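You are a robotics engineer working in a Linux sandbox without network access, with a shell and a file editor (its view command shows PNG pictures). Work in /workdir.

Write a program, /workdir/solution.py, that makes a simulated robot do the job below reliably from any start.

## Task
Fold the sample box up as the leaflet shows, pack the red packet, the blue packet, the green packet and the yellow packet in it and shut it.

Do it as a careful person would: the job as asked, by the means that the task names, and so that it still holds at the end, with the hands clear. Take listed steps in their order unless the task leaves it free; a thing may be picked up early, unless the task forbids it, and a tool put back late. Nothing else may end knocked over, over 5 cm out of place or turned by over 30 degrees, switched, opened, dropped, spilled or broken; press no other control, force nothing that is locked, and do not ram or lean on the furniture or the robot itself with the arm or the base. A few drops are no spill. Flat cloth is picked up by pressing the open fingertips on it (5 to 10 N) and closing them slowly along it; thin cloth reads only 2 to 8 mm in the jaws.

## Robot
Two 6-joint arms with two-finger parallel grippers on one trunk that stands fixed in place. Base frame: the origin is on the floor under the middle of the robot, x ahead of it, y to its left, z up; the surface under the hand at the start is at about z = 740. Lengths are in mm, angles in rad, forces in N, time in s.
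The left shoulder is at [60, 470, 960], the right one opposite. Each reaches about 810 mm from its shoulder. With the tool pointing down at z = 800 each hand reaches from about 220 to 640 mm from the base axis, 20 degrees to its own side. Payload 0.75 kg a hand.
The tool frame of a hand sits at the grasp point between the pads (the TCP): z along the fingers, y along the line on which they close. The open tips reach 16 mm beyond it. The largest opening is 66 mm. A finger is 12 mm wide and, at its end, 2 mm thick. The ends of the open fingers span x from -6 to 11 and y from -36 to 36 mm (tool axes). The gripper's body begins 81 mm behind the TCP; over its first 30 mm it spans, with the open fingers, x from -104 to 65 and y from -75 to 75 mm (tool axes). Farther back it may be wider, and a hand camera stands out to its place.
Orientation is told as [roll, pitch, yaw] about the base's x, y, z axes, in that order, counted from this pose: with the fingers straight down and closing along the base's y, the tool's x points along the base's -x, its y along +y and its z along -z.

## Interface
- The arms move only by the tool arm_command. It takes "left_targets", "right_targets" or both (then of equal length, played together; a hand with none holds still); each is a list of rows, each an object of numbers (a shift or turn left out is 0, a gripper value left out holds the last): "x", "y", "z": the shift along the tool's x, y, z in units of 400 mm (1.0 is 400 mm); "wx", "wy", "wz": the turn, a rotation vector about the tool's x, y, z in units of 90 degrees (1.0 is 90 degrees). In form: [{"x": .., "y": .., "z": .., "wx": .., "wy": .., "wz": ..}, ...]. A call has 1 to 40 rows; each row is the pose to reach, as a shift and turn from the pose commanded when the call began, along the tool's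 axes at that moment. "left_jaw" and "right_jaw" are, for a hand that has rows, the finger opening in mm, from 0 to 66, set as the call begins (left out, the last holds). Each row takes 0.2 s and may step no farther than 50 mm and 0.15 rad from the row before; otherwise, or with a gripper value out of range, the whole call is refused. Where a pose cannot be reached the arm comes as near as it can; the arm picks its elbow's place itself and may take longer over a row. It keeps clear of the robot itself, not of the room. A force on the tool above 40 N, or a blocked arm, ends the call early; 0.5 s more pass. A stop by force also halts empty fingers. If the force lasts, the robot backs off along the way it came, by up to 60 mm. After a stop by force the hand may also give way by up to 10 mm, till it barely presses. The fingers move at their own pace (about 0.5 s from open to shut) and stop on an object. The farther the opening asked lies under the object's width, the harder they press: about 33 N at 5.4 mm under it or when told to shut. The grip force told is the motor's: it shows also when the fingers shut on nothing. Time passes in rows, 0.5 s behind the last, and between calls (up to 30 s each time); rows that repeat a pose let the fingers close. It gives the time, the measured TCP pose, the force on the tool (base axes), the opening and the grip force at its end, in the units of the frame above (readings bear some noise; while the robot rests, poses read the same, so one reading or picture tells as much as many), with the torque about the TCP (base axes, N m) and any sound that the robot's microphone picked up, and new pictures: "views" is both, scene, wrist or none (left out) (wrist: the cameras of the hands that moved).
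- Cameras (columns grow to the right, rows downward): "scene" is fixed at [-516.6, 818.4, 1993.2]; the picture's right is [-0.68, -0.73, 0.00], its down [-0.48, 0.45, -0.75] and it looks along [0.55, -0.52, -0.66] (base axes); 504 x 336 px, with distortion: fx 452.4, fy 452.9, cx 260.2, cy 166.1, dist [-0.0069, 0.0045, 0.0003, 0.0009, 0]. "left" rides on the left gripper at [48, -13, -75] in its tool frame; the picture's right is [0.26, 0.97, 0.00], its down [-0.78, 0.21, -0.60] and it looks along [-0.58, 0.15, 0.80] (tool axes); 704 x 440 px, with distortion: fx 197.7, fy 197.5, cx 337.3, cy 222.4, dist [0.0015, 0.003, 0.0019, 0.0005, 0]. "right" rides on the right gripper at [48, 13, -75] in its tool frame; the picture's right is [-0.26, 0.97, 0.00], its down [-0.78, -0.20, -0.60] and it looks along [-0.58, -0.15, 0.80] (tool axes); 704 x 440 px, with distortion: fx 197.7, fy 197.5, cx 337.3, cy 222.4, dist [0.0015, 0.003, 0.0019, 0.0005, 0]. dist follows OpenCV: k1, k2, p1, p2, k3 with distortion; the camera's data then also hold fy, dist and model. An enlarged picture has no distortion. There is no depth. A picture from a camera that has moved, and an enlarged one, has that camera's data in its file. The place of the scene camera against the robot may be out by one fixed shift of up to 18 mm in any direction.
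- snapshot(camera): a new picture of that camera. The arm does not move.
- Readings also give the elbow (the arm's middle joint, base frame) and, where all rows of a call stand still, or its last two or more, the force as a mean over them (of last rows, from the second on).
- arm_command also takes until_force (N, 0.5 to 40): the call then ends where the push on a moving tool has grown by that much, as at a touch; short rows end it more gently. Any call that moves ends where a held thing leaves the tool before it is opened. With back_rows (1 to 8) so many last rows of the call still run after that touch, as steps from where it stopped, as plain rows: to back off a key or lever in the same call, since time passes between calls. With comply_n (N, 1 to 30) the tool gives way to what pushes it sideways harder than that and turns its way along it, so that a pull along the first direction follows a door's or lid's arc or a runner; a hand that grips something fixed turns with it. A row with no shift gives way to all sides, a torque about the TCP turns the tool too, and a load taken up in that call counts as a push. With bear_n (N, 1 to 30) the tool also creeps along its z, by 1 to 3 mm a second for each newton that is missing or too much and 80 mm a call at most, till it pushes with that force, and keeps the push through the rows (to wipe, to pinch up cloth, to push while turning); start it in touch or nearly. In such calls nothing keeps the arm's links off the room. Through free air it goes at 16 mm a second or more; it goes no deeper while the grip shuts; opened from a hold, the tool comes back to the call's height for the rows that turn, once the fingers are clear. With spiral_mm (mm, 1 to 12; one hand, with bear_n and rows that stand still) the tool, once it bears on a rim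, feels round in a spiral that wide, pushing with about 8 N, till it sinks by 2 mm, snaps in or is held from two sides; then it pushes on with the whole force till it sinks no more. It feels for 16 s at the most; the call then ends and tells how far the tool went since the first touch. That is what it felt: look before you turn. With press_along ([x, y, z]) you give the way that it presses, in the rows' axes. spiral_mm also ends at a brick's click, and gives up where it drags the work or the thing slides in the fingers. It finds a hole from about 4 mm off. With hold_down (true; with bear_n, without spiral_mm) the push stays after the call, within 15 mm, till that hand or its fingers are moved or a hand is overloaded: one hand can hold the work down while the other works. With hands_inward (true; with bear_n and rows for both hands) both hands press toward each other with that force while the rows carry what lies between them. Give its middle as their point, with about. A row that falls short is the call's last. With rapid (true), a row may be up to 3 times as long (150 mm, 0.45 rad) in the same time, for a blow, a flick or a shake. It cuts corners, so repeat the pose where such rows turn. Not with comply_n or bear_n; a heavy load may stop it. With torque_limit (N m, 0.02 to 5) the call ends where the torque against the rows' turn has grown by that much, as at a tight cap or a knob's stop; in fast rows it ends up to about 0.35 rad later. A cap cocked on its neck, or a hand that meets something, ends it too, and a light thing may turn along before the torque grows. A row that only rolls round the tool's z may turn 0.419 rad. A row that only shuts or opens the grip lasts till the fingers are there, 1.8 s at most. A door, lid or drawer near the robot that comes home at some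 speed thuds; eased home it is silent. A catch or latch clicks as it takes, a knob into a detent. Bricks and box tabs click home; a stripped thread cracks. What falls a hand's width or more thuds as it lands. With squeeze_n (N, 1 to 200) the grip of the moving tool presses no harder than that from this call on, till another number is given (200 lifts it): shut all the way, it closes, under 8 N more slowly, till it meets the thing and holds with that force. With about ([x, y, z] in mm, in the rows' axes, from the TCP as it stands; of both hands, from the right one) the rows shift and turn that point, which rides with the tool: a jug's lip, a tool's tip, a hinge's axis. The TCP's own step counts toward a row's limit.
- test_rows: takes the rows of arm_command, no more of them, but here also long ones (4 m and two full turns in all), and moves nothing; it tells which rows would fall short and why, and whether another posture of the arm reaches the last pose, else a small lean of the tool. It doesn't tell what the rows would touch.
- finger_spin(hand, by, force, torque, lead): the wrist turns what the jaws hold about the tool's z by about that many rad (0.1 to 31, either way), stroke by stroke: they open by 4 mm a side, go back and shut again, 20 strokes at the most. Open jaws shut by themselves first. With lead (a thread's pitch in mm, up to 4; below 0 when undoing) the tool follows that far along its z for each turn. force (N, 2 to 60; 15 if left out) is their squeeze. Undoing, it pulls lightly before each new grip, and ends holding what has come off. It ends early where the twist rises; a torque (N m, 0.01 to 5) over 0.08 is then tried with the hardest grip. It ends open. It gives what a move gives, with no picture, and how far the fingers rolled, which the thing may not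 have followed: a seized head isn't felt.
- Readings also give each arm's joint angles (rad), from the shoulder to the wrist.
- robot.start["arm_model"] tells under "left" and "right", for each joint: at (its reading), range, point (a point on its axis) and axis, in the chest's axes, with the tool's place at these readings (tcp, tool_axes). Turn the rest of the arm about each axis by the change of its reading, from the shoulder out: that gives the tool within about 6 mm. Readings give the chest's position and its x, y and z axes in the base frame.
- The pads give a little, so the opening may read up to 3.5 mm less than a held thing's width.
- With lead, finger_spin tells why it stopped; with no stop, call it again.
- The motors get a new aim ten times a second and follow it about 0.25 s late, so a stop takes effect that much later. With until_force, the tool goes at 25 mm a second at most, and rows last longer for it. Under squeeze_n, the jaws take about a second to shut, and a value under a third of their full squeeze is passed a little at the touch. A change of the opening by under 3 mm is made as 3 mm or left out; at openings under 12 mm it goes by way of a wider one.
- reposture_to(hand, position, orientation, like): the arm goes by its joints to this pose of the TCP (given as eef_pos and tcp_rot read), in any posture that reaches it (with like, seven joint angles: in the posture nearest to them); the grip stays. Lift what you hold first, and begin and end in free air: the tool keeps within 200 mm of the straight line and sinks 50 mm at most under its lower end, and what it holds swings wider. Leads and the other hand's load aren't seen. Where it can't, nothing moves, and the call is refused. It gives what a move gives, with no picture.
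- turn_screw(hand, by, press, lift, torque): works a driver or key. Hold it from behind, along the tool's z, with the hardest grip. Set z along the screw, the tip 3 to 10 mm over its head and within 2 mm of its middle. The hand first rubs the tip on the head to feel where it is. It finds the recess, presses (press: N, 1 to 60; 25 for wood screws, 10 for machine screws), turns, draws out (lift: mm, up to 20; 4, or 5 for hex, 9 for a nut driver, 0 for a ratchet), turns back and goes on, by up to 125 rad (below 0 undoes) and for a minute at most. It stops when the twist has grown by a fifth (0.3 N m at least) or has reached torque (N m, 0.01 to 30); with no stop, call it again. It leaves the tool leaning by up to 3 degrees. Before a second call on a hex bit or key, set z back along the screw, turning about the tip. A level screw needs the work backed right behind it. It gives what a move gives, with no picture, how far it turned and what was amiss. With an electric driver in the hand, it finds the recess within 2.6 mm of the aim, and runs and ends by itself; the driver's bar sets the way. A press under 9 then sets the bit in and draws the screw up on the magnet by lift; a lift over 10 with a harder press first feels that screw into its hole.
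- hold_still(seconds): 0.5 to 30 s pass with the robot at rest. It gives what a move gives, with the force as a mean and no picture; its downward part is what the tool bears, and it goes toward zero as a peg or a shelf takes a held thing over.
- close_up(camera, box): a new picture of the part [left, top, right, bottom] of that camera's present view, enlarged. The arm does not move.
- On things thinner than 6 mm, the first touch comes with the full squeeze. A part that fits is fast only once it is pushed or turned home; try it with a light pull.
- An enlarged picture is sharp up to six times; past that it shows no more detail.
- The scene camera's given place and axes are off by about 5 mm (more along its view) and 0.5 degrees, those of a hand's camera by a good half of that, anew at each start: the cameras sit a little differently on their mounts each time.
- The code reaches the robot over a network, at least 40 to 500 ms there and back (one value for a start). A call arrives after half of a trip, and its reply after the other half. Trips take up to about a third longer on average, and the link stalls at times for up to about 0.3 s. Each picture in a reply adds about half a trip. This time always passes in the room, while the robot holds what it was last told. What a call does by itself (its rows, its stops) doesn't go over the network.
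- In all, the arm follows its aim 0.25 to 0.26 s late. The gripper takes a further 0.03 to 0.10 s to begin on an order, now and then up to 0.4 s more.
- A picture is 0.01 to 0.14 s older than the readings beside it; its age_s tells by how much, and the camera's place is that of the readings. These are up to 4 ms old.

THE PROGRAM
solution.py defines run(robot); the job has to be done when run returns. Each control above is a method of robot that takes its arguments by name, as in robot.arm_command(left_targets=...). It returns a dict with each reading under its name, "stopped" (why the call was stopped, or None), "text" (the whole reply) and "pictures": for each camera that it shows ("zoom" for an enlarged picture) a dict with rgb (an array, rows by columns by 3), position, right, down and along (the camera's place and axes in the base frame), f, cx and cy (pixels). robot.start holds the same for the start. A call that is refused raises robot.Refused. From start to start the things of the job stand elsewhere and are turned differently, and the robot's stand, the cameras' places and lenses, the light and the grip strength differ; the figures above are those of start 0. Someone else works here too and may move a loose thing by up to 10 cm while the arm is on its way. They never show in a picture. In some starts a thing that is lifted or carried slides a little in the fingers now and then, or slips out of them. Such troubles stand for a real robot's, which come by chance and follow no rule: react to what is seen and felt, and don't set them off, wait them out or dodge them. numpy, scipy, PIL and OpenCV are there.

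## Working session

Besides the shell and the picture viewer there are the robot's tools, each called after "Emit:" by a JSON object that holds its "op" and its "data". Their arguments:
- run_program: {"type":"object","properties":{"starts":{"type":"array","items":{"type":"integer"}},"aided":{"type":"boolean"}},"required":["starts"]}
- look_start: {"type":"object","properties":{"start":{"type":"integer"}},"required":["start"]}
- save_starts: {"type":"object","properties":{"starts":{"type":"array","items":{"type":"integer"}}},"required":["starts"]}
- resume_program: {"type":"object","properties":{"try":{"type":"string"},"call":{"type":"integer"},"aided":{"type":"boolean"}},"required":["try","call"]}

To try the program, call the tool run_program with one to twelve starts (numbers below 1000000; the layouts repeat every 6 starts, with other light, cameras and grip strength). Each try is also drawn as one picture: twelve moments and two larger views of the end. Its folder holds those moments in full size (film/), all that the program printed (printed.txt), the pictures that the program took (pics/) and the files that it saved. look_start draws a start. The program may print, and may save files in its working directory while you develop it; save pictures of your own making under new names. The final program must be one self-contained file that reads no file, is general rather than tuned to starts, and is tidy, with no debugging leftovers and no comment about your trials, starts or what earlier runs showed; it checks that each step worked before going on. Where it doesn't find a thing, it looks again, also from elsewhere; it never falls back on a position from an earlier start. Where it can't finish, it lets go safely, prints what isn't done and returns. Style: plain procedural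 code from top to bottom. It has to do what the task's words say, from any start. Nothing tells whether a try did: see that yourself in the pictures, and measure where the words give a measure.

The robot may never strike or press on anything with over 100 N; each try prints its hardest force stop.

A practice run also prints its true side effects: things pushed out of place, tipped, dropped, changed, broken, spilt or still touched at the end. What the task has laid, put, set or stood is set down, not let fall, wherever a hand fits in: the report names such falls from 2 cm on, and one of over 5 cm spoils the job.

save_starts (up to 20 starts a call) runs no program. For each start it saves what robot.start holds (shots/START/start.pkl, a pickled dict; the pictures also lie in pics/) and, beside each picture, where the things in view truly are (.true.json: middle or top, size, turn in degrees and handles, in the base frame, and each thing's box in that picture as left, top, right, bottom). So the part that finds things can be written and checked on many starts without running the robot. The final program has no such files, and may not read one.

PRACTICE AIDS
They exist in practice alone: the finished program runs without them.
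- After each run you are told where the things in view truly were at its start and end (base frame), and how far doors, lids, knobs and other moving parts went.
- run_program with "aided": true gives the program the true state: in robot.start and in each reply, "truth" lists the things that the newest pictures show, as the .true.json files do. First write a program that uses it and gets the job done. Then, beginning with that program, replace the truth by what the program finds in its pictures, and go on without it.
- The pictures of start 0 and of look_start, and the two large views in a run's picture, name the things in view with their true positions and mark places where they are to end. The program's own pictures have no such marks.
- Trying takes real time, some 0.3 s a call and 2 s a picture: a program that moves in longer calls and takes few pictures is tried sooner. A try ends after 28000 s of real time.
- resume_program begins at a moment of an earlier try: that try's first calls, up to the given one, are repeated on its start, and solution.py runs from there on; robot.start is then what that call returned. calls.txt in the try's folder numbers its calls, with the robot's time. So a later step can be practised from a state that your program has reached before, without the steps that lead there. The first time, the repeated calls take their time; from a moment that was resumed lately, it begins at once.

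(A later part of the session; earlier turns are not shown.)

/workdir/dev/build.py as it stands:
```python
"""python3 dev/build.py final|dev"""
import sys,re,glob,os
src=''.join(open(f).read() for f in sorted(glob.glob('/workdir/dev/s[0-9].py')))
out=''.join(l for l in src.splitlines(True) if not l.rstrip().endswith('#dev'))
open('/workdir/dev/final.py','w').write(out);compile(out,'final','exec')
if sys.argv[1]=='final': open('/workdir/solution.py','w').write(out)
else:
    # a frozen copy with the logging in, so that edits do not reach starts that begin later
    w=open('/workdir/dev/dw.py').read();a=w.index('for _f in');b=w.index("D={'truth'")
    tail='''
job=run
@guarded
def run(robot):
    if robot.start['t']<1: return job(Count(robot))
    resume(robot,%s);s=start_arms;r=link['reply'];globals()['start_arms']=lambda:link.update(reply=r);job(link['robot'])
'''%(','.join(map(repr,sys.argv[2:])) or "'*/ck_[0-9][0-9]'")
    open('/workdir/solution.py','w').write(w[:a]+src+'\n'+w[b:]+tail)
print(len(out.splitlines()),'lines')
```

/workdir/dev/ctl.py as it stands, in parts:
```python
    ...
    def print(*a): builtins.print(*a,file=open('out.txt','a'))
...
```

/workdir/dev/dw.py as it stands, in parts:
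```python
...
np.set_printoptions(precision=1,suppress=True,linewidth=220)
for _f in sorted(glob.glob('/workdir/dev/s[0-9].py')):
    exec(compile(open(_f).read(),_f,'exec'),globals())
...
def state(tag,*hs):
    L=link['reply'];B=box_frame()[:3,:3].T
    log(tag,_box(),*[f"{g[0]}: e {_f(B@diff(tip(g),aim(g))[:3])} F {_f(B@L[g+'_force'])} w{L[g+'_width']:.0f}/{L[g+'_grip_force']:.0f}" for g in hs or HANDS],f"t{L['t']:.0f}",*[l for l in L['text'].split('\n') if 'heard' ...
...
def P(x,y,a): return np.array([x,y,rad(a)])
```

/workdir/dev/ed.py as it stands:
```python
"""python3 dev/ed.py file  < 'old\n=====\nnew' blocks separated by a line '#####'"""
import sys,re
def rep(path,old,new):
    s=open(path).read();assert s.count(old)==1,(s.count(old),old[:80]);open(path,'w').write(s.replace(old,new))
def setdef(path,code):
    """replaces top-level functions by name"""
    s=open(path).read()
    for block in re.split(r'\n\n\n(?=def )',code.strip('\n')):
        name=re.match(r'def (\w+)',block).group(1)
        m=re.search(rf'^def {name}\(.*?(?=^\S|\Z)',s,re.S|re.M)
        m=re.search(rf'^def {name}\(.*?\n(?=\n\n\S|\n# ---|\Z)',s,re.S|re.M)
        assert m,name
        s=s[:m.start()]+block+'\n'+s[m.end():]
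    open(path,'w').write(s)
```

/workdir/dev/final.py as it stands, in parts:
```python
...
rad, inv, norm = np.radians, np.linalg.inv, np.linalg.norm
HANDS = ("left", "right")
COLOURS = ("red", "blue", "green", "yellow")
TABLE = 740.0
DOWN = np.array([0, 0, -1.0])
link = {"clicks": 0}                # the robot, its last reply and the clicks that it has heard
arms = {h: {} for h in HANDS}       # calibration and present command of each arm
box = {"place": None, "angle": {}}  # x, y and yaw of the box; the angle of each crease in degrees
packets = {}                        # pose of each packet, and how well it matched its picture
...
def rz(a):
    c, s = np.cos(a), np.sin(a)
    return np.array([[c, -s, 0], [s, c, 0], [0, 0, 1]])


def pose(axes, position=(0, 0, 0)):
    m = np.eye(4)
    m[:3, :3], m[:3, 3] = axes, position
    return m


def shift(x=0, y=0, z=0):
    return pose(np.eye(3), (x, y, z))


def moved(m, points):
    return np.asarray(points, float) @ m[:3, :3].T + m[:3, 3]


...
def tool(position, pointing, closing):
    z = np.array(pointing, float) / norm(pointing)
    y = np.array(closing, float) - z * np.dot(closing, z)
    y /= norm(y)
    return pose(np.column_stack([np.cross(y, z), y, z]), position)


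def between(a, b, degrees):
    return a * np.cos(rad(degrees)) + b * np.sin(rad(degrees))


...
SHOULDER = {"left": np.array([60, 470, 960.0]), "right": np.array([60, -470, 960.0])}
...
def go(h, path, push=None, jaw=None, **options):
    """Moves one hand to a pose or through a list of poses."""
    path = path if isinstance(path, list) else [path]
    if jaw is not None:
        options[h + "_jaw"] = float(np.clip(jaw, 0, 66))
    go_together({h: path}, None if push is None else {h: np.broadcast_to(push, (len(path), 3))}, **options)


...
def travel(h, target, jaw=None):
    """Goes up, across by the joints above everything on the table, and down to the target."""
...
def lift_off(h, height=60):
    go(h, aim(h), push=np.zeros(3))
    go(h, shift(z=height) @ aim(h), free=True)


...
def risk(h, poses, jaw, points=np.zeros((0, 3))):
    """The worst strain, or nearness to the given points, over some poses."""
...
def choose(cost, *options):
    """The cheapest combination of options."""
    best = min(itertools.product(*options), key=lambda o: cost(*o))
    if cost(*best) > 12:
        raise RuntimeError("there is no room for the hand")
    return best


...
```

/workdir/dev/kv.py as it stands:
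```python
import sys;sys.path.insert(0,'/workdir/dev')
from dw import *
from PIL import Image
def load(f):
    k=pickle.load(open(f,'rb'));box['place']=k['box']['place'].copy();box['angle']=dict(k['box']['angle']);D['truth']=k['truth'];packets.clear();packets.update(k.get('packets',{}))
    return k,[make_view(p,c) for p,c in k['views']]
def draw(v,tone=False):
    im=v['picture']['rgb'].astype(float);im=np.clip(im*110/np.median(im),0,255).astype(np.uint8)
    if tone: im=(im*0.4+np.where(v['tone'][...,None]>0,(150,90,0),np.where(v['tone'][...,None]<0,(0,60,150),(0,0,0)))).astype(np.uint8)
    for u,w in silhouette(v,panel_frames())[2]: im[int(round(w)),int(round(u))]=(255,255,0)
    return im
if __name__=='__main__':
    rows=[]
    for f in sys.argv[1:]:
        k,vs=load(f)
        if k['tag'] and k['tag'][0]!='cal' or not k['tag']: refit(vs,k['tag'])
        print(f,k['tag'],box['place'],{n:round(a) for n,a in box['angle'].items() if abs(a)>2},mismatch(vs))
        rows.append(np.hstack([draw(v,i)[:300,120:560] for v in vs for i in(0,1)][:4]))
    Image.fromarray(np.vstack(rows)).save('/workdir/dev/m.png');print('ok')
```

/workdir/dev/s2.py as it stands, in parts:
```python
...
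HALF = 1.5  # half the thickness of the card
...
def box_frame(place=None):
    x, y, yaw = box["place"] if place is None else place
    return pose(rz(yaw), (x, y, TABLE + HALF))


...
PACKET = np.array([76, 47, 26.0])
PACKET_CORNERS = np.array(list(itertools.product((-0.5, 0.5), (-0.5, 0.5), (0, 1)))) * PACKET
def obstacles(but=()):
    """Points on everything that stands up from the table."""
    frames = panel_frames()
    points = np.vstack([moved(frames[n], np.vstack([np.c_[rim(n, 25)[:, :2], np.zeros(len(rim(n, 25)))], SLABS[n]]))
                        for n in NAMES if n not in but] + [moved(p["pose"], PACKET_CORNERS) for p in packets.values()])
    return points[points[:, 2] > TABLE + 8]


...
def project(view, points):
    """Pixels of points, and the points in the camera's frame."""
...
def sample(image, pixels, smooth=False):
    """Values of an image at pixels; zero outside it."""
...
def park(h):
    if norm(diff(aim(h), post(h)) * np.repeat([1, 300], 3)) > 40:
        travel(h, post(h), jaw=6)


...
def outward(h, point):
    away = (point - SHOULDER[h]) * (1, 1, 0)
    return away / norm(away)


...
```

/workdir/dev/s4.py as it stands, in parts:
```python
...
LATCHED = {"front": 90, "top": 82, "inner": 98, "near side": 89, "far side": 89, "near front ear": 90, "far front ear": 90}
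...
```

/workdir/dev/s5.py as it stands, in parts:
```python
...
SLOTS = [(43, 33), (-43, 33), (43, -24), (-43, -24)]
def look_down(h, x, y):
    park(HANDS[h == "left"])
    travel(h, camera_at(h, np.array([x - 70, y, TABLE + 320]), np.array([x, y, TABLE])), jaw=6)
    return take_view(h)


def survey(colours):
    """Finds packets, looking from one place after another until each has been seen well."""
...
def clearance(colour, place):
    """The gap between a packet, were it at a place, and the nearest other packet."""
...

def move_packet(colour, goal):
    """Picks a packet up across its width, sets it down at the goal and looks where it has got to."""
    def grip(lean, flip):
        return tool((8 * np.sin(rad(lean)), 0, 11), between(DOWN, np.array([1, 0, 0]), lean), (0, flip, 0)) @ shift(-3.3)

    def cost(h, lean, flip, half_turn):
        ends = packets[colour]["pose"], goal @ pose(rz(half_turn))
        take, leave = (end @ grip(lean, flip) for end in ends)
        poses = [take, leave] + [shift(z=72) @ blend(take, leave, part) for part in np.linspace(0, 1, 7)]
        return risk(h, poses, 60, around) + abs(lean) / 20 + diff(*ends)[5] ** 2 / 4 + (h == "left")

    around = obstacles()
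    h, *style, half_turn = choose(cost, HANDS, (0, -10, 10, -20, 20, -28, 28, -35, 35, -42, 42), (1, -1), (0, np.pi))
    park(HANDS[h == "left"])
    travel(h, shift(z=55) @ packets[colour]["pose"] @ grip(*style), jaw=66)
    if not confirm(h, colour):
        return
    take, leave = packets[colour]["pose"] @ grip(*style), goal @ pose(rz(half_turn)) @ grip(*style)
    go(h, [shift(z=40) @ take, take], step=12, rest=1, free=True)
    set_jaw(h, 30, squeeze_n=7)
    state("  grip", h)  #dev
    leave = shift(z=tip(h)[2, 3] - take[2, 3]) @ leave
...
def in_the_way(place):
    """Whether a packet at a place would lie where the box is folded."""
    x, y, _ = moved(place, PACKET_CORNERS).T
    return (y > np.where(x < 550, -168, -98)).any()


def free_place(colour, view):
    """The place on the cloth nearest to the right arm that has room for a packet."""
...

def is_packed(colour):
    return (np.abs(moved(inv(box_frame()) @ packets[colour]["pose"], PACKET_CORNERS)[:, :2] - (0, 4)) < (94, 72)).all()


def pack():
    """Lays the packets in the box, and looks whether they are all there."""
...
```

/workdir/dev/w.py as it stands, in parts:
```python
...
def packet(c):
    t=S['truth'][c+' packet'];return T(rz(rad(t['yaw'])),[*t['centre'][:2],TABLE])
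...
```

```bash
cd /workdir && cat > /tmp/e.py <<'EOF'
import sys;sys.path.insert(0,'/workdir/dev')
from ed import *
s3,s4,s5=[f'/workdir/dev/s{i}.py' for i in (3,4,5)]
rep(s5,'def move_packet(colour, goal):','''def draw_nearer(colour, distance):
    """Pushes a packet towards the right arm with shut fingers."""
    at = packets[colour]["pose"]
    along = at[:3, :2].T @ outward("right", at[:3, 3])
    axis = np.abs(along).argmax()
    behind = at[:3, axis] * np.sign(along[axis])
    face = at[:3, 3] + behind * PACKET[axis] / 2 - 9 * DOWN

    def path(h, lean, flip):
        return [tool(p, between(DOWN, outward(h, p), lean), flip * behind) @ shift(-3.3)
                for p in np.linspace(face + 17 * behind, face + (8 - distance) * behind, 6)]

    around = obstacles()
    h, *style = choose(lambda h, lean, flip: lean / 30 + risk(h, path(h, lean, flip), 0, around),
                       HANDS, range(0, 50, 7), (1, -1))
    park(HANDS[h == "left"])
    travel(h, shift(z=40) @ path(h, *style)[0], jaw=0)
    go(h, path(h, *style)[0], step=10, free=True)
    go(h, path(h, *style)[1:], step=12)
    state("  raked", h)  #dev
    lift_off(h)
    survey([colour])


def move_packet(colour, goal):''')
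rep(s5,'''    around = obstacles()
    h, *style, half_turn = choose(cost, HANDS, (0, -10, 10, -20, 20, -28, 28, -35, 35, -42, 42), (1, -1), (0, np.pi))
''','''    around, options = obstacles(), (HANDS, (0, -10, 10, -20, 20, -28, 28), (1, -1), (0, np.pi))
    beyond = norm((packets[colour]["pose"][:3, 3] - SHOULDER["right"])[:2]) - 570
    if beyond > 20 and not is_packed(colour, 30) and min(itertools.starmap(cost, itertools.product(*options))) > 6:
        return draw_nearer(colour, min(beyond + 20, 130))
    h, *style, half_turn = choose(cost, *options)
''')
rep(s5,'''def is_packed(colour):
    return (np.abs(moved(inv(box_frame()) @ packets[colour]["pose"], PACKET_CORNERS)[:, :2] - (0, 4)) < (94, 72)).all()


''','')
rep(s5,'def draw_nearer(colour, distance):','''def is_packed(colour, margin=0):
    corners = moved(inv(box_frame()) @ packets[colour]["pose"], PACKET_CORNERS)
    return (np.abs(corners[:, :2] - (0, 4)) - margin < (94, 72)).all()


def draw_nearer(colour, distance):''')
EOF
python3 /tmp/e.py; cat > /tmp/t6.py <<'EOF'
import sys;sys.path.insert(0,'/workdir/dev')
import dw
from kv import *
a,b,pk,d,r=pickle.load(open('/workdir/runs/070_start22/ck_01.pkl','rb'));arms.update(a);link['reply']=r
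k,vs=load('/workdir/runs/070_start22/k0045.pkl');k,_=load('/workdir/runs/070_start22/k0050.pkl')
class Stop(Exception): pass
def tr(*a,**k): raise Stop
dw.park=tr
for c in COLOURS:
    t=time.time();p=free_place(c,vs[0]);print(c,p[:2,3],round(time.time()-t,1))
    for i in range(1+(c in('green','yellow'))):
      try: move_packet(c,p)
      except Stop: pass
      packets[c]['pose']=packets[c]['pose']@shift(-130)
    packets[c]['pose']=p
box['place']=P(410,-25,15);box['angle'].update(LATCHED,back=35,**{'near back ear':85,'far back ear':85,'near wing':86,'far wing':86,'tuck':85})
for c,(x,y) in zip(COLOURS,SLOTS):
    p=box_frame()@shift(x,y,HALF)
    try: move_packet(c,p)
    except Stop: pass
    packets[c]['pose']=p
EOF
python3 /tmp/t6.py 2>&1 | tail -20
```

```text
red [ 495. -200.] 0.2
  choose move_packet ('right', 0, -1, 0) 0.5
blue [ 590. -240.] 0.3
  choose move_packet ('right', 20, 1, 0) 1.4
green [ 600. -170.] 0.3
  choose draw_nearer ('left', 14, 1) 0.6
  choose move_packet ('right', 20, 1, 0) 1.6
Traceback (most recent call last):
  File "/tmp/t6.py", line 10, in <module>
    t=time.time();p=free_place(c,vs[0]);print(c,p[:2,3],round(time.time()-t,1))
                    ~~~~~~~~~~^^^^^^^^^
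  File "/workdir/dev/s5.py", line 139, in free_place
    raise RuntimeError("there is no room on the table")
RuntimeError: there is no room on the table
```

```bash
cd /workdir && cat > /tmp/e.py <<'EOF'
import sys;sys.path.insert(0,'/workdir/dev')
from ed import *
s3,s4,s5=[f'/workdir/dev/s{i}.py' for i in (3,4,5)]
setdef(s5,'''
def free_place(colour, view):
    """The first place on the cloth, row by row from the box, that has room for a packet."""
    ground = np.array(list(itertools.product(np.linspace(-44, 44, 7), np.linspace(-30, 30, 5), [0])))
    for y, x in itertools.product(range(-130, -420, -5), range(400, 661, 5)):
        place = shift(x, y, TABLE + 1)
        if in_the_way(shift(-8, 8) @ place) or clearance(colour, place) < 17:
            continue
        if (sample(view["tone"], project(view, moved(place, ground))[0]) < 0).mean() > 0.95:
            return place
    raise RuntimeError("there is no room on the table")
''')
EOF
python3 /tmp/e.py;python3 /tmp/t6.py 2>&1 | tail -20
```

```text
red [ 600. -130.] 0.0
  choose move_packet ('right', 28, -1, 0) 1.8
blue [ 600. -195.] 0.0
  choose move_packet ('right', 20, 1, 0) 1.4
green [ 495. -200.] 0.0
  choose draw_nearer ('left', 14, 1) 0.6
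  choose move_packet ('right', 10, 1, 0) 0.7
Traceback (most recent call last):
  File "/tmp/t6.py", line 10, in <module>
    t=time.time();p=free_place(c,vs[0]);print(c,p[:2,3],round(time.time()-t,1))
                    ~~~~~~~~~~^^^^^^^^^
  File "/workdir/dev/s5.py", line 140, in free_place
    raise RuntimeError("there is no room on the table")
RuntimeError: there is no room on the table
```

```bash
cd /workdir && sed -i 's/np.where(x < 550, -168, -98)/np.where(x < 535, -160, -88)/' dev/s5.py && cat > /tmp/t8.py <<'EOF'
import sys;sys.path.insert(0,'/workdir/dev')
import dw
from kv import *
k,vs=load('/workdir/runs/070_start22/k0045.pkl');view=vs[0];cam=view['camera'].copy()
ground = np.array(list(itertools.product(np.linspace(-43, 43, 7), np.linspace(-28, 28, 5), [0])))
rng=np.random.default_rng(0)
res={}
for trial in range(12):
  view['camera']=shift(*rng.normal(0,8,2))@cam
  for yaws in ((0,),(0,45)):
    pl=[shift(x,y,TABLE+1)@pose(rz(rad(a))) for x in range(400,661,5) for y in range(-115,-420,-5) for a in yaws]
    pl=[p for p in pl if not in_the_way(shift(-6,6)@p) and norm((p[:3,3]-SHOULDER['right'])[:2])<660 and (sample(view["tone"], project(view, moved(p, ground))[0]) < 0).mean() > 0.95]
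    for nm,key in (('down',lambda p:(-p[1,3],p[0,3])),('up',lambda p:(p[1,3],p[0,3])),('left',lambda p:(p[0,3],-p[1,3]))):
        packets.clear();out=[]
        for i in range(6):
            p=next((p for p in sorted(pl,key=key) if clearance(i,p)>17),None)
            if p is None: break
            packets[i]={'pose':p};out.append((int(p[0,3]),int(p[1,3]),round(np.degrees(np.arctan2(p[1,0],p[0,0])))))
        res.setdefault((yaws,nm),[]).append(len(out))
        if trial==0: print(yaws,nm,out)
print(res)
EOF
python3 /tmp/t8.py
```

```text
(0,) down [(580, -120, 0), (580, -185, 0), (485, -190, 0), (580, -250, 0)]
(0,) up [(555, -260, 0), (490, -195, 0), (585, -195, 0), (580, -130, 0)]
(0,) left [(485, -190, 0), (550, -255, 0), (580, -120, 0), (580, -185, 0)]
(0, 45) down [(580, -120, 0), (580, -185, 0), (485, -190, 0), (580, -250, 0)]
(0, 45) up [(575, -275, 45), (525, -225, 45), (630, -195, 45), (585, -145, 45)]
(0, 45) left [(485, -190, 0), (550, -245, 45), (580, -120, 0), (630, -190, 45)]
{((0,), 'down'): [4, 3, 4, 3, 4, 4, 4, 4, 4, 3, 3, 4], ((0,), 'up'): [4, 4, 4, 4, 4, 4, 4, 4, 4, 3, 3, 4], ((0,), 'left'): [4, 4, 4, 4, 4, 4, 4, 4, 4, 3, 3, 4], ((0, 45), 'down'): [4, 4, 4, 4, 4, 4, 4, 4, 4, 3, 3, 4], ((0, 45), 'up'): [4, 4, 3, 4, 4, 4, 3, 4, 4, 3, 3, 4], ((0, 45), 'left'): [4, 4, 3, 4, 4, 3, 3, 4, 4, 3, 3, 3]}
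```

```bash
cd /workdir && sed -i 's/np.linspace(-43, 43, 7), np.linspace(-28, 28, 5)/np.linspace(-33, 33, 7), np.linspace(-20, 20, 5)/; s/for yaws in ((0,),(0,45))/for yaws in ((0,),)/; s/range(12)/range(24)/; s/clearance(i,p)>17/clearance(i,p)>16/' /tmp/t8.py && python3 /tmp/t8.py
```

```text
(0,) down [(580, -120, 0), (580, -185, 0), (470, -190, 0), (565, -250, 0)]
(0,) up [(560, -280, 0), (495, -215, 0), (590, -215, 0), (580, -150, 0)]
(0,) left [(470, -190, 0), (535, -255, 0), (565, -190, 0), (580, -120, 0)]
{((0,), 'down'): [4, 4, 4, 3, 4, 4, 4, 4, 4, 4, 4, 4, 4, 4, 4, 4, 4, 4, 4, 3, 4, 4, 4, 3], ((0,), 'up'): [4, 4, 4, 4, 4, 4, 4, 4, 4, 4, 4, 4, 4, 4, 4, 4, 4, 4, 4, 4, 4, 4, 4, 4], ((0,), 'left'): [4, 4, 4, 4, 4, 4, 4, 4, 4, 4, 4, 4, 4, 4, 4, 4, 4, 4, 4, 4, 4, 4, 4, 4]}
```

```bash
cd /workdir && cat > /tmp/e.py <<'EOF'
import sys;sys.path.insert(0,'/workdir/dev')
from ed import *
s3,s4,s5=[f'/workdir/dev/s{i}.py' for i in (3,4,5)]
setdef(s5,'''
def in_the_way(place):
    """Whether a packet at a place would lie where the box is folded."""
    x, y, _ = moved(place, PACKET_CORNERS).T
    return (y > np.select([x < 415, x < 535], [-195, -160], -88)).any()


def free_place(colour, view):
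    """The nearest place on the cloth that has room for a packet, or None."""
    ground = np.array(list(itertools.product(np.linspace(-33, 33, 7), np.linspace(-20, 20, 5), [0])))
    for x, y in itertools.product(range(400, 641, 5), range(-115, -420, -5)):
        place = shift(x, y, TABLE + 1)
        if in_the_way(shift(-6, 6) @ place) or clearance(colour, place) < 16:
            continue
        if (sample(view["tone"], project(view, moved(place, ground))[0]) < 0).mean() > 0.95:
            return place
    return None


def clear_table():
    """Moves packets that lie where the box will be folded to free places at the right, as far as there is room."""
    survey(COLOURS)
    for _ in range(16):
        colour = next((c for c in COLOURS if in_the_way(packets[c]["pose"])), None)
        place = free_place(colour, look_down("right", 540, -220)) if colour else None
        if place is None:
            return
        move_packet(colour, place)
''')
EOF
python3 /tmp/e.py;python3 /tmp/t6.py 2>&1 | tail -20; python3 dev/build.py dev
```

```text
red [ 470. -190.] 0.1
  choose move_packet ('right', 0, -1, 0) 0.5
blue [ 535. -255.] 0.2
  choose move_packet ('right', 20, 1, 0) 1.4
green [ 565. -190.] 0.2
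  choose draw_nearer ('left', 14, 1) 0.6
  choose move_packet ('right', 10, 1, 0) 0.8
yellow [ 580. -120.] 0.2
  choose draw_nearer ('left', 35, 1) 1.5
  choose move_packet ('right', 28, 1, 0) 1.8
  choose move_packet ('right', 20, 1, 0) 1.7
  choose move_packet ('right', 0, -1, 0) 0.2
  choose move_packet ('right', 10, -1, 0) 0.8
  choose move_packet ('right', 20, -1, 0) 2.6
1645 lines
```

Emit:
{"op": "run_program", "data": {"starts": [28,26,24], "aided": true}}

```text
start 28: the program ran to its end; ended at 1864 s after 737 calls; force stops 1, the hardest at 42 N; side effects: none; picture: runs/071_start28/film.png
truly, at the start (base frame, mm): sample box middle [369.0, 242.0, 741.0], turned 43.0 degrees; red packet middle [400.0, -16.0, 753.0], turned 22.0 degrees; sample box inside top [368.0, 243.0, 743.0], turned 43.0 degrees; blue packet middle [493.0, -61.0, 753.0], turned 70.0 degrees; green packet middle [516.0, 71.0, 753.0], turned 43.0 degrees; yellow packet middle [564.0, 16.0, 753.0], turned 44.0 degrees; leaflet middle [546.0, 482.0, 873.0], turned -43.0 degrees; sample box right side middle [462.0, 328.0, 741.0], turned to 0.0 degrees (shut 90.0, open 0.0); sample box right back ear middle [390.0, 406.0, 741.0], turned to 0.0 degrees (shut 90.0, open 0.0); sample box right front ear middle [535.0, 249.0, 741.0], turned to -0.0 degrees (shut 90.0, open 0.0); sample box back wall middle [297.0, 320.0, 741.0], turned to -0.0 degrees (shut 90.0, open 0.0); sample box right lid wing middle [311.0, 476.0, 741.0], turned to 0.0 degrees (shut 90.0, open 0.0); sample box front wall middle [442.0, 164.0, 741.0], turned to -0.0 degrees (shut 90.0, open 0.0); sample box lid middle [228.0, 395.0, 741.0], turned to 0.0 degrees (shut 90.0, open 0.0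); sample box left front ear middle [350.0, 77.0, 741.0], turned to -0.0 degrees (shut 90.0, open 0.0); sample box wall top middle [461.0, 143.0, 741.0], turned to -0.0 degrees (shut 90.0, open 0.0)
truly, at the end (base frame, mm): sample box middle [408.0, -19.0, 741.0], turned 12.0 degrees; red packet middle [445.0, 20.0, 756.0], turned 11.0 degrees; sample box inside top [408.0, -17.0, 743.0], turned 12.0 degrees; blue packet middle [355.0, 3.0, 756.0], turned 12.0 degrees; green packet middle [458.0, -37.0, 756.0], turned 10.0 degrees; yellow packet middle [369.0, -55.0, 756.0], turned 13.0 degrees; sample box wall top middle [424.0, -96.0, 792.0], turned to 85.7 degrees (shut 90.0, open 0.0); sample box front wall middle [425.0, -99.0, 767.0], turned to 89.4 degrees (shut 90.0, open 0.0); sample box lid flap middle [391.0, 65.0, 929.0], turned to 85.2 degrees (shut 90.0, open 0.0); sample box inner wall middle [423.0, -92.0, 767.0], turned to 93.4 degrees (shut 90.0, open 0.0); sample box lid middle [385.0, 91.0, 852.0], turned to 51.0 degrees (shut 90.0, open 0.0); sample box left lid wing middle [291.0, 52.0, 854.0], turned to 80.1 degrees (shut 90.0, open 0.0); sample box right lid wing middle [488.0, 93.0, 854.0], turned to 80.0 degrees (shut 90.0, open 0.0); sample box left side middle [308.0, -40.0, 767.0], turned to 88.9 degrees (shut 90.0, open 0.0); sample box right side middle [508.0, 2.0, 767.0], turned to 88.9 degrees (shut 90.0, open 0.0); sample box back wall middle [388.0, 79.0, 759.0], turned to 43.2 degrees (shut 90.0, open 0.0)
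truly, parts that move: sample box right side turns from 90 (shut) to 0 (open) degrees: 0 at the start, 0 to 137.5 on the way, 88.9 at the end; sample box right back ear turns from 90 (shut) to 0 (open) degrees: 0 at the start, -4.4 to 137.3 on the way, 85.8 at the end; sample box right front ear turns from 90 (shut) to 0 (open) degrees: -0 at the start, -4.3 to 140.3 on the way, 89.6 at the end; sample box back wall turns from 90 (shut) to 0 (open) degrees: -0 at the start, -1.8 to 90.5 on the way, 43.2 at the end; sample box right lid wing turns from 90 (shut) to 0 (open) degrees: 0 at the start, 0 to 144 on the way, 80 at the end; sample box front wall turns from 90 (shut) to 0 (open) degrees: -0 at the start, -4.1 to 90.5 on the way, 89.4 at the end; sample box lid turns from 90 (shut) to 0 (open) degrees: 0 at the start, -0.6 to 88.9 on the way, 51 at the end; sample box left front ear turns from 90 (shut) to 0 (open) degrees: -0 at the start, -3.1 to 143.5 on the way, 89.6 at the end
shut: the lid did not stay shut
shut: stopped in row 3 (left hand): the force on the tool passed its limit at 42 N (the readings are from after the stop); the commanded pose is now the measured one
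shut: the lid met an obstacle
shut: the lid met an obstacle
Not done: shut the box

start 26: the program ran to its end; ended at 1538 s after 639 calls; force stops 0; side effects: none; picture: runs/071_start26/film.png
truly, at the start (base frame, mm): sample box middle [459.0, 32.0, 741.0], turned 0.0 degrees; red packet middle [394.0, -263.0, 753.0], turned 4.0 degrees; sample box inside top [459.0, 34.0, 743.0], turned 0.0 degrees; blue packet middle [415.0, -341.0, 753.0], turned -5.0 degrees; green packet middle [582.0, -241.0, 753.0], turned 7.0 degrees; yellow packet middle [524.0, -324.0, 753.0], turned 4.0 degrees; sample box left side middle [333.0, 32.0, 741.0], turned to 0.0 degrees (shut 90.0, open 0.0); sample box left front ear middle [333.0, -76.0, 741.0], turned to -0.0 degrees (shut 90.0, open 0.0); sample box left back ear middle [333.0, 138.0, 741.0], turned to 0.0 degrees (shut 90.0, open 0.0); sample box front wall middle [460.0, -75.0, 741.0], turned to -0.0 degrees (shut 90.0, open 0.0); sample box back wall middle [459.0, 139.0, 741.0], turned to -0.0 degrees (shut 90.0, open 0.0); sample box wall top middle [460.0, -103.0, 741.0], turned to -0.0 degrees (shut 90.0, open 0.0); sample box inner wall middle [460.0, -131.0, 741.0], turned to -0.0 degrees (shut 90.0, open 0.0); sample box left lid wing middle [343.0, 243.0, 741.0], turned to 0.0 degrees (shut 90.0, open 0.0); sample box right side middle [586.0, 32.0, 741.0], turned to 0.0 degrees (shut 90.0, open 0.0); sample box lid middle [459.0, 240.0, 741.0], turned to 0.0 degrees (shut 90.0, open 0.0)
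truly, at the end (base frame, mm): sample box middle [404.0, -25.0, 741.0], turned 14.0 degrees; red packet middle [440.0, 17.0, 756.0], turned 13.0 degrees; sample box inside top [404.0, -23.0, 743.0], turned 14.0 degrees; blue packet middle [358.0, -5.0, 756.0], turned 15.0 degrees; green packet middle [453.0, -41.0, 756.0], turned 14.0 degrees; yellow packet middle [369.0, -64.0, 756.0], turned 13.0 degrees; sample box lid flap middle [350.0, 188.0, 885.0], turned to 84.1 degrees (shut 90.0, open 0.0); sample box lid middle [359.0, 151.0, 813.0], turned to 29.5 degrees (shut 90.0, open 0.0); sample box wall top middle [424.0, -101.0, 792.0], turned to 80.3 degrees (shut 90.0, open 0.0); sample box right lid wing middle [457.0, 164.0, 828.0], turned to 85.8 degrees (shut 90.0, open 0.0); sample box left lid wing middle [267.0, 115.0, 828.0], turned to 86.2 degrees (shut 90.0, open 0.0); sample box front wall middle [424.0, -104.0, 767.0], turned to 89.5 degrees (shut 90.0, open 0.0); sample box inner wall middle [423.0, -97.0, 768.0], turned to 98.8 degrees (shut 90.0, open 0.0); sample box right side middle [503.0, 0.0, 767.0], turned to 88.7 degrees (shut 90.0, open 0.0); sample box left side middle [305.0, -50.0, 767.0], turned to 88.7 degrees (shut 90.0, open 0.0); sample box back wall middle [378.0, 77.0, 749.0], turned to 17.7 degrees (shut 90.0, open 0.0)
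truly, parts that move: sample box left side turns from 90 (shut) to 0 (open) degrees: 0 at the start, 0 to 136.6 on the way, 88.7 at the end; sample box left front ear turns from 90 (shut) to 0 (open) degrees: -0 at the start, -3 to 148.5 on the way, 89.9 at the end; sample box left back ear turns from 90 (shut) to 0 (open) degrees: 0 at the start, -3.1 to 141.2 on the way, 83.4 at the end; sample box front wall turns from 90 (shut) to 0 (open) degrees: -0 at the start, -5.4 to 90.7 on the way, 89.5 at the end; sample box back wall turns from 90 (shut) to 0 (open) degrees: -0 at the start, -2 to 20.8 on the way, 17.7 at the end; sample box wall top turns from 90 (shut) to 0 (open) degrees: -0 at the start, -1.2 to 98.5 on the way, 80.3 at the end; sample box inner wall turns from 90 (shut) to 0 (open) degrees: -0 at the start, -0.6 to 107.4 on the way, 98.8 at the end; sample box left lid wing turns from 90 (shut) to 0 (open) degrees: 0 at the start, 0 to 145.4 on the way, 86.2 at the end
raise_lid: the lid would not stay up
shut: the lid did not stay shut
shut: the lid did not stay shut
shut: the lid did not stay shut
shut: the lid did not stay shut
Not done: shut the box

start 24: the program ran to its end; ended at 1446 s after 544 calls; force stops 0; side effects: none; picture: runs/071_start24/film.png
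truly, at the start (base frame, mm): sample box middle [478.0, 32.0, 741.0], turned -2.0 degrees; red packet middle [391.0, -224.0, 753.0], turned 9.0 degrees; sample box inside top [478.0, 34.0, 743.0], turned -2.0 degrees; blue packet middle [383.0, -301.0, 753.0], turned -2.0 degrees; green packet middle [496.0, -220.0, 753.0], turned 4.0 degrees; yellow packet middle [574.0, -291.0, 753.0], turned -6.0 degrees; sample box left side middle [351.0, 37.0, 741.0], turned to 0.0 degrees (shut 90.0, open 0.0); sample box left back ear middle [356.0, 143.0, 741.0], turned to 0.0 degrees (shut 90.0, open 0.0); sample box left front ear middle [347.0, -70.0, 741.0], turned to -0.0 degrees (shut 90.0, open 0.0); sample box inner wall middle [471.0, -131.0, 741.0], turned to -0.0 degrees (shut 90.0, open 0.0); sample box back wall middle [482.0, 139.0, 741.0], turned to -0.0 degrees (shut 90.0, open 0.0); sample box wall top middle [472.0, -103.0, 741.0], turned to -0.0 degrees (shut 90.0, open 0.0); sample box front wall middle [474.0, -75.0, 741.0], turned to -0.0 degrees (shut 90.0, open 0.0); sample box left lid wing middle [370.0, 248.0, 741.0], turned to 0.0 degrees (shut 90.0, open 0.0); sample box lid middle [486.0, 240.0, 741.0], turned to 0.0 degrees (shut 90.0, open 0.0); sample box right side middle [604.0, 27.0, 741.0], turned to 0.0 degrees (shut 90.0, open 0.0)
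truly, at the end (base frame, mm): sample box wall top middle [432.0, -90.0, 791.0], turned to 90.8 degrees (shut 90.0, open 0.0); sample box front wall middle [433.0, -93.0, 767.0], turned to 89.4 degrees (shut 90.0, open 0.0); sample box inner wall middle [431.0, -87.0, 767.0], turned to 88.3 degrees (shut 90.0, open 0.0); sample box lid flap middle [430.0, -83.0, 768.0], turned to 88.4 degrees (shut 90.0, open 0.0); sample box lid middle [409.0, -9.0, 790.0], turned to 91.7 degrees (shut 90.0, open 0.0); sample box right side middle [509.0, 13.0, 767.0], turned to 89.3 degrees (shut 90.0, open 0.0); sample box left side middle [313.0, -42.0, 767.0], turned to 89.3 degrees (shut 90.0, open 0.0); sample box back wall middle [388.0, 64.0, 767.0], turned to 89.3 degrees (shut 90.0, open 0.0)
truly, parts that move: sample box left side turns from 90 (shut) to 0 (open) degrees: 0 at the start, 0 to 137 on the way, 89.3 at the end; sample box left back ear turns from 90 (shut) to 0 (open) degrees: 0 at the start, -3.7 to 141.3 on the way, 89.5 at the end; sample box left front ear turns from 90 (shut) to 0 (open) degrees: -0 at the start, -3.6 to 145.1 on the way, 89.6 at the end; sample box inner wall turns from 90 (shut) to 0 (open) degrees: -0 at the start, -0.2 to 109.9 on the way, 88.3 at the end; sample box back wall turns from 90 (shut) to 0 (open) degrees: -0 at the start, -2.1 to 89.7 on the way, 89.3 at the end; sample box wall top turns from 90 (shut) to 0 (open) degrees: -0 at the start, -0.8 to 98.2 on the way, 90.8 at the end; sample box front wall turns from 90 (shut) to 0 (open) degrees: -0 at the start, -3.9 to 90.5 on the way, 89.4 at the end; sample box left lid wing turns from 90 (shut) to 0 (open) degrees: 0 at the start, 0 to 145.9 on the way, 87.8 at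 the end
shut: the lid met an obstacle
shut: the lid did not stay shut
The box is folded, packed and shut.
```

```bash
cd /workdir; for s in 28 24; do echo == $s; awk '/STEP 13/{f=1} f' runs/071_start$s/out.txt | grep -vE "choose|^ 1[345]0" | sed 's/the commanded pose.*//' | cut -c1-150 | head -44; done; echo == 26; awk '/STEP 11/{f=1} f' runs/071_start26/out.txt | grep -vE "carry|grip|confirm|survey|move_pa" | cut -c1-150 | head -34
```

```text
== 28
=== STEP 13 shut the box
checkpoint 13 call 657 t1662
 nudged  box 408,-23,15 r: e 0,-1,-2 F -5,-1,1 w14/0 t1671
 horn  box 408,-22,15 r: e -1,1,-6 F 3,-4,14 w16/8 t1673
 156 lid=65 box 408,-22,15 l: e -3,-1,-1 F -1,5,3 w0/5 r: e -1,1,-6 F 3,-4,15 w16/7 t1693
 161 top=82 inner=97 lid=67 tuck=90 box 408,-22,15 z742 tilt1 l: e -3,0,4 F -4,16,12 w0/4 r: e -1,1,-6 F 3,-6,16 w16/6 t1694
 165 ffe=90 top=86 inner=94 lid=73 tuck=100 fw=87 box 408,-23,15 l: e -2,-1,1 F -1,6,6 w0/5 r: e -1,0,-6 F 4,-4,14 w16/8 t1695
 167 lid=78 tuck=102 nw=88 box 408,-23,15 l: e -2,1,-4 F -1,3,4 w0/6 r: e -1,0,-6 F 3,-5,14 w16/8 t1697
 169 back=90 lid=80 box 408,-23,15 l: e -2,2,-5 F -2,3,5 w0/5 r: e -1,0,-6 F 3,-5,14 w16/8 t1698
STOP stopped in row 3 (right hand): the held thing left the tool; 
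 horn out lid=81 tuck=95 box 407,-24,15 l: e -4,0,-5 F -1,3,1 w0/5 r: e 4,-1,6 F 6,1,-3 w14/0 t1703
 home 3 back=90 lid=86 tuck=94 box 407,-24,15 l: e -2,-3,4 F -1,5,3 w0/5 t1705
 home 5 lid=87 tuck=93 box 407,-24,15 l: e -1,-3,3 F -2,3,2 w0/6 t1706
 home 7 lid=88 tuck=92 box 407,-24,15 l: e -1,-2,0 F -1,3,3 w0/4 t1708
look err 1.8,-1.4,-0.2 nbe-3 top-4 inner+4 back-4 lid-4 tuck+2 nw-2 | 0.01 | fs=89 lid=61 tuck=85 box 407,-24,15 c685 t1731 r1477 cpu27
 end  box 407,-24,15 l: e -4,1,2 F 3,-3,2 w6/0 t1731
MISHAP shut the lid did not stay shut c685
  mishap  box 407,-24,15 l: e -4,1,2 F 3,-3,2 w6/0 r: e 0,-1,8 F 2,1,-1 w6/0 t1731
look err 1.8,-1.6,-0.3 nbe-3 top-4 inner+4 back-7 tuck+2 nw-2 | 0.0 |  box 407,-24,15 c687 t1731 r1479 cpu27
 nudged  box 406,-21,14 r: e 0,-1,-0 F -5,-2,1 w14/0 t1741
 horn nbe=86 fbe=86 back=50 lid=60 box 406,-21,14 r: e -3,1,-6 F -1,-6,13 w16/7 t1744
 135.41574977364075 lid=81 tuck=111 nw=84 fw=84 box 406,-21,14 l: e -3,2,-8 F -1,5,2 w0/6 r: e -4,1,-6 F -0,-5,12 w16/7 t1756
 156 lid=84 tuck=107 box 416,-28,12 l: e 9,4,15 F -5,25,23 w0/6 r: e 1,-8,-7 F 2,-9,14 w16/12 t1760
STOP stopped in row 3 (left hand): the force on the tool passed its limit at 42 N (the readings are from after the stop); 
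MISHAP shut stopped in row 3 (left hand): the force on the tool passed its limit at 42 N (the readings are from after the stop); 
  mishap nfe=90 ffe=90 lid=83 box 418,-30,12 l: e 0,0,0 F 2,-2,4 w0/0 r: e 2,-9,-6 F 1,-9,10 w16/11 t1763
look err 1.7,-1.2,0.1 nbe-4 fbe-3 top-4 inner+5 back-2 lid+2 fw+2 | 0.01 | nfe=90 ffe=90 nbe=85 fbe=84 front=89 back=36 lid=52 tuck=86 box 419,-27,13 
 nudged  box 418,-25,13 r: e 2,-1,2 F -5,-1,2 w14/1 t1791
 horn  box 418,-24,13 r: e -1,-0,-5 F 5,-4,11 w15/5 t1794
 90.0 nfe=90 ffe=90 front=90 top=86 inner=93 lid=54 box 418,-26,12 l: e -2,-4,2 F 3,-4,-1 w0/6 r: e -3,-1,-8 F 2,-5,10 w17/15 t1811
MISHAP shut the lid met an obstacle c716
  mishap  box 418,-26,12 l: e -2,-4,2 F 3,-4,-1 w0/6 r: e -3,-1,-8 F 2,-5,10 w17/15 t1811
look err 1.6,-1.7,0.6 nbe-5 fbe-5 top-4 inner+5 back-2 lid+2 nw+3 fw+4 | 0.02 | nbe=86 fbe=86 back=46 box 418,-24,11 c724 t1830 r1598 cpu29
 nudged  box 417,-21,11 r: e 1,-1,1 F -5,-2,1 w14/0 t1839
 horn  box 416,-20,11 r: e -2,2,-5 F 4,-2,9 w16/5 t1841
 90.0 nfe=90 ffe=90 front=89 back=51 lid=56 box 408,-16,12 z760 tilt13 l: e -3,-3,1 F 3,-4,-1 w0/8 r: e -10,3,-13 F 0,-4,9 w16/9 t1857
MISHAP shut the lid met an obstacle c733
  mishap  box 408,-16,12 z760 tilt13 l: e -3,-3,1 F 3,-4,-1 w0/8 r: e -10,3,-13 F 0,-4,9 w16/9 t1857
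NOT DONE shut the box
== 24
=== STEP 13 shut the box
checkpoint 13 call 481 t1280
 nudged  box 416,-15,16 r: e 2,-1,-1 F -5,-2,2 w14/0 t1290
 horn  box 415,-15,16 r: e -1,0,-5 F 5,-3,12 w16/6 t1292
 156 lid=64 box 415,-15,16 l: e -4,-2,3 F -3,6,2 w0/4 r: e -1,1,-6 F 5,-4,12 w16/7 t1311
 161 lid=67 tuck=88 box 415,-15,16 l: e -4,-1,4 F -2,11,8 w0/4 r: e -1,0,-6 F 5,-5,12 w16/6 t1313
 165 top=85 inner=94 tuck=90 box 415,-15,16 z744 tilt2 l: e -4,-2,13 F -6,19,18 w0/4 r: e -1,-1,-6 F 3,-7,13 w15/5 t1314
 167 top=87 inner=92 nw=87 box 415,-15,16 z744 tilt2 l: e -4,-2,17 F -5,19,19 w0/4 r: e -1,-2,-6 F 4,-6,13 w15/5 t1315
 169 top=90 inner=89 tuck=91 fw=87 box 416,-16,16 z746 tilt3 l: e -3,-3,22 F -7,21,22 w0/4 r: e -1,-3,-7 F 3,-7,13 w15/4 t1317
 90.0 lid=42 tuck=86 nw=86 fw=86 box 414,-15,16 l: e -3,-2,3 F 3,-5,-1 w0/4 r: e -2,0,-7 F 5,-4,12 w16/7 t1321
MISHAP shut the lid met an obstacle c496
  mishap  box 414,-15,16 l: e -3,-2,3 F 3,-5,-1 w0/4 r: e -2,0,-7 F 5,-4,12 w16/7 t1321
look err 0.2,-0.6,0.3 nbe-6 fbe-5 top-9 inner+9 back-3 lid+3 | 0.01 | nbe=86 fbe=86 back=49 lid=37 box 414,-15,16 c504 t1340 r1162 cpu19
 nudged  box 414,-13,16 r: e 1,-2,1 F -4,-3,3 w14/0 t1350
 horn back=48 box 411,-12,16 r: e -4,2,-6 F 5,-3,11 w16/4 t1353
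 156 lid=66 box 411,-12,16 l: e -5,-0,-2 F -2,6,2 w0/6 r: e -4,2,-6 F 6,-2,10 w16/5 t1370
 161 lid=68 tuck=89 box 411,-12,16 z743 tilt1 l: e -5,0,4 F -5,16,11 w0/5 r: e -4,1,-7 F 4,-4,11 w16/5 t1371
 165 top=91 inner=88 lid=74 tuck=100 fw=88 box 411,-12,16 l: e -4,-1,-0 F -2,7,5 w0/5 r: e -4,1,-7 F 6,-2,10 w16/5 t1372
 167  box 411,-12,16 l: e -4,-0,2 F -3,11,10 w0/5 r: e -4,1,-7 F 7,-1,10 w16/5 t1374
 169 lid=80 tuck=102 box 411,-12,16 l: e -4,1,-5 F -1,4,3 w0/5 r: e -5,2,-7 F 5,-3,11 w16/6 t1375
STOP stopped in row 3 (right hand): the held thing left the tool; 
 horn out lid=81 tuck=95 box 411,-15,16 l: e -5,-1,-5 F -1,2,1 w0/5 r: e 3,2,7 F 5,2,-3 w14/0 t1380
 home 3 lid=85 tuck=94 box 411,-15,16 l: e -3,-4,6 F -3,3,2 w0/5 t1382
 home 5 lid=87 tuck=93 box 411,-15,16 l: e -3,-4,3 F -2,4,1 w0/5 t1384
 home 7 lid=88 tuck=92 box 411,-15,16 l: e -2,-4,2 F -1,0,2 w0/5 t1385
 home 10 back=90 lid=90 tuck=90 box 411,-15,16 l: e -4,-2,-3 F -0,-0,2 w0/6 t1386
look err -1.1,2.0,0.3 nbe-6 fbe-8 top-9 inner+10 lid-9 tuck-3 fw-2 | 0.04 | fbe=90 lid=92 tuck=88 box 411,-15,16 c533 t1412 r1248 cpu20
 end  box 411,-15,16 l: e -0,2,2 F 2,-3,2 w6/0 t1412
MISHAP shut the lid did not stay shut c533
  mishap  box 411,-15,16 l: e -0,2,2 F 2,-3,2 w6/0 r: e -0,-1,8 F 2,1,-1 w6/0 t1412
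look err -1.1,1.7,0.3 nbe-6 fbe-8 top-9 inner+10 lid-9 tuck-3 fw-2 | 0.03 |  box 411,-15,16 c535 t1412 r1250 cpu20
 home 3 nbe=90 box 411,-15,16 l: e 1,3,-4 F -2,6,3 w0/5 t1424
look err -0.9,1.5,0.1 nbe-10 fbe-8 top-9 inner+10 lid-3 tuck-3 fw-2 | 0.01 |  box 411,-15,16 c544 t1445 r1278 cpu21
 end  box 411,-15,16 l: e 1,-0,1 F 3,-2,1 w6/0 t1445
DONE
== 26
=== STEP 11 raise the lid
checkpoint 11 call 396 t974
  wall  box 466,-7,14 z743 tilt1 r: e -1,-0,-2 F -3,-2,3 w2/21 t982
look err -0.7,-1.6,-0.2 nbe+13 fbe+2 top+2 | 0.0 |  box 420,16,-1 c406 t992 r814 cpu15
  choose raise_lid ('near wing', 198, -40, 1, 75) 1.1
  choose hold_floor ((40, -20), 20, 0, 1) 4.1
  hold  box 420,16,-1 r: e -1,-2,-1 F 1,-0,26 w0/6 t1003
  wall nw=90 box 419,16,-1 l: e 0,-3,-1 F -2,2,3 w2/31 t1016
  raised nbe=75 lid=65 box 421,15,0 z755 tilt9 l: e 1,7,-7 F -4,11,-8 w2/19 r: e 1,-2,9 F -1,-4,31 w0/6 t1030
look err -0.4,-2.1,-0.2 nbe+4 fbe+2 top+2 back+20 lid-26 | 0.04 | ns=89 nbe=77 back=2 lid=26 nw=86 box 419,14,0 c426 t1058 r896 cpu16
MISHAP raise_lid the lid would not stay up c426
  mishap  box 419,14,0 l: e -0,1,3 F 1,-1,-2 w6/0 r: e -0,1,2 F 5,4,2 w6/0 t1058
look err -0.3,-2.1,-0.2 nbe+4 fbe+2 top+2 back+20 lid-26 | 0.04 |  box 419,14,0 c428 t1058 r898 cpu16
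  choose raise_lid ('near wing', 198, -40, 1, 75) 1.2
  choose hold_floor ((40, -20), 20, 0, 1) 4.3
  hold  box 419,14,0 r: e 1,-2,-1 F -0,1,21 w0/6 t1070
  wall nw=89 box 419,14,0 l: e -0,-2,-1 F 2,1,2 w2/19 t1087
  raised nbe=86 fbe=86 lid=34 box 419,13,1 l: e -2,-1,-7 F -3,4,-4 w2/20 r: e 1,-3,-1 F 0,-1,23 w0/6 t1098
look err -0.8,-1.7,-0.2 nbe-3 top+2 back+18 lid-24 fw+2 | 0.03 | nbe=84 fbe=81 back=21 lid=25 nw=86 box 419,12,1 c448 t1127 r974 cpu18
=== STEP 12 pack the packets
checkpoint 12 call 448 t1127
  wall  box 417,12,1 r: e -0,-3,-3 F -1,-0,3 w2/31 t1135
look err -0.0,-2.3,0.2 nbe-3 top+2 back+18 lid-25 fw+2 | 0.02 |  box 406,-28,14 c458 t1146 r989 cpu18
look err -0.2,-2.1,-0.0 nbe-3 top+2 back+19 lid-25 fw+2 | 0.03 |  box 406,-27,14 c519 t1264 r1092 cpu20
=== STEP 13 shut the box
checkpoint 13 call 519 t1264
  choose shut (-35, 0, 1) 0.6
  choose brace_front (0, 1) 0.0
 nudged  box 405,-25,14 r: e 1,-2,-1 F -5,-3,2 w14/0 t1273
 horn ffe=90 box 405,-24,14 r: e -0,-0,-4 F 4,-5,13 w15/10 t1276
 130.0 back=16 lid=29 box 405,-24,14 l: e -5,-1,-1 F -3,6,0 w0/5 r: e -1,0,-4 F 5,-4,14 w15/10 t1289
 140  box 405,-24,14 l: e -5,-1,-1 F -2,6,0 w0/5 r: e -1,0,-4 F 4,-5,14 w15/9 t1290
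 150  box 405,-24,14 l: e -3,0,-2 F -2,6,1 w0/5 r: e -1,0,-4 F 4,-5,14 w15/10 t1292
 156  box 405,-24,14 l: e -3,1,-3 F -2,7,1 w0/5 r: e -1,0,-4 F 3,-4,14 w15/10 t1293
```

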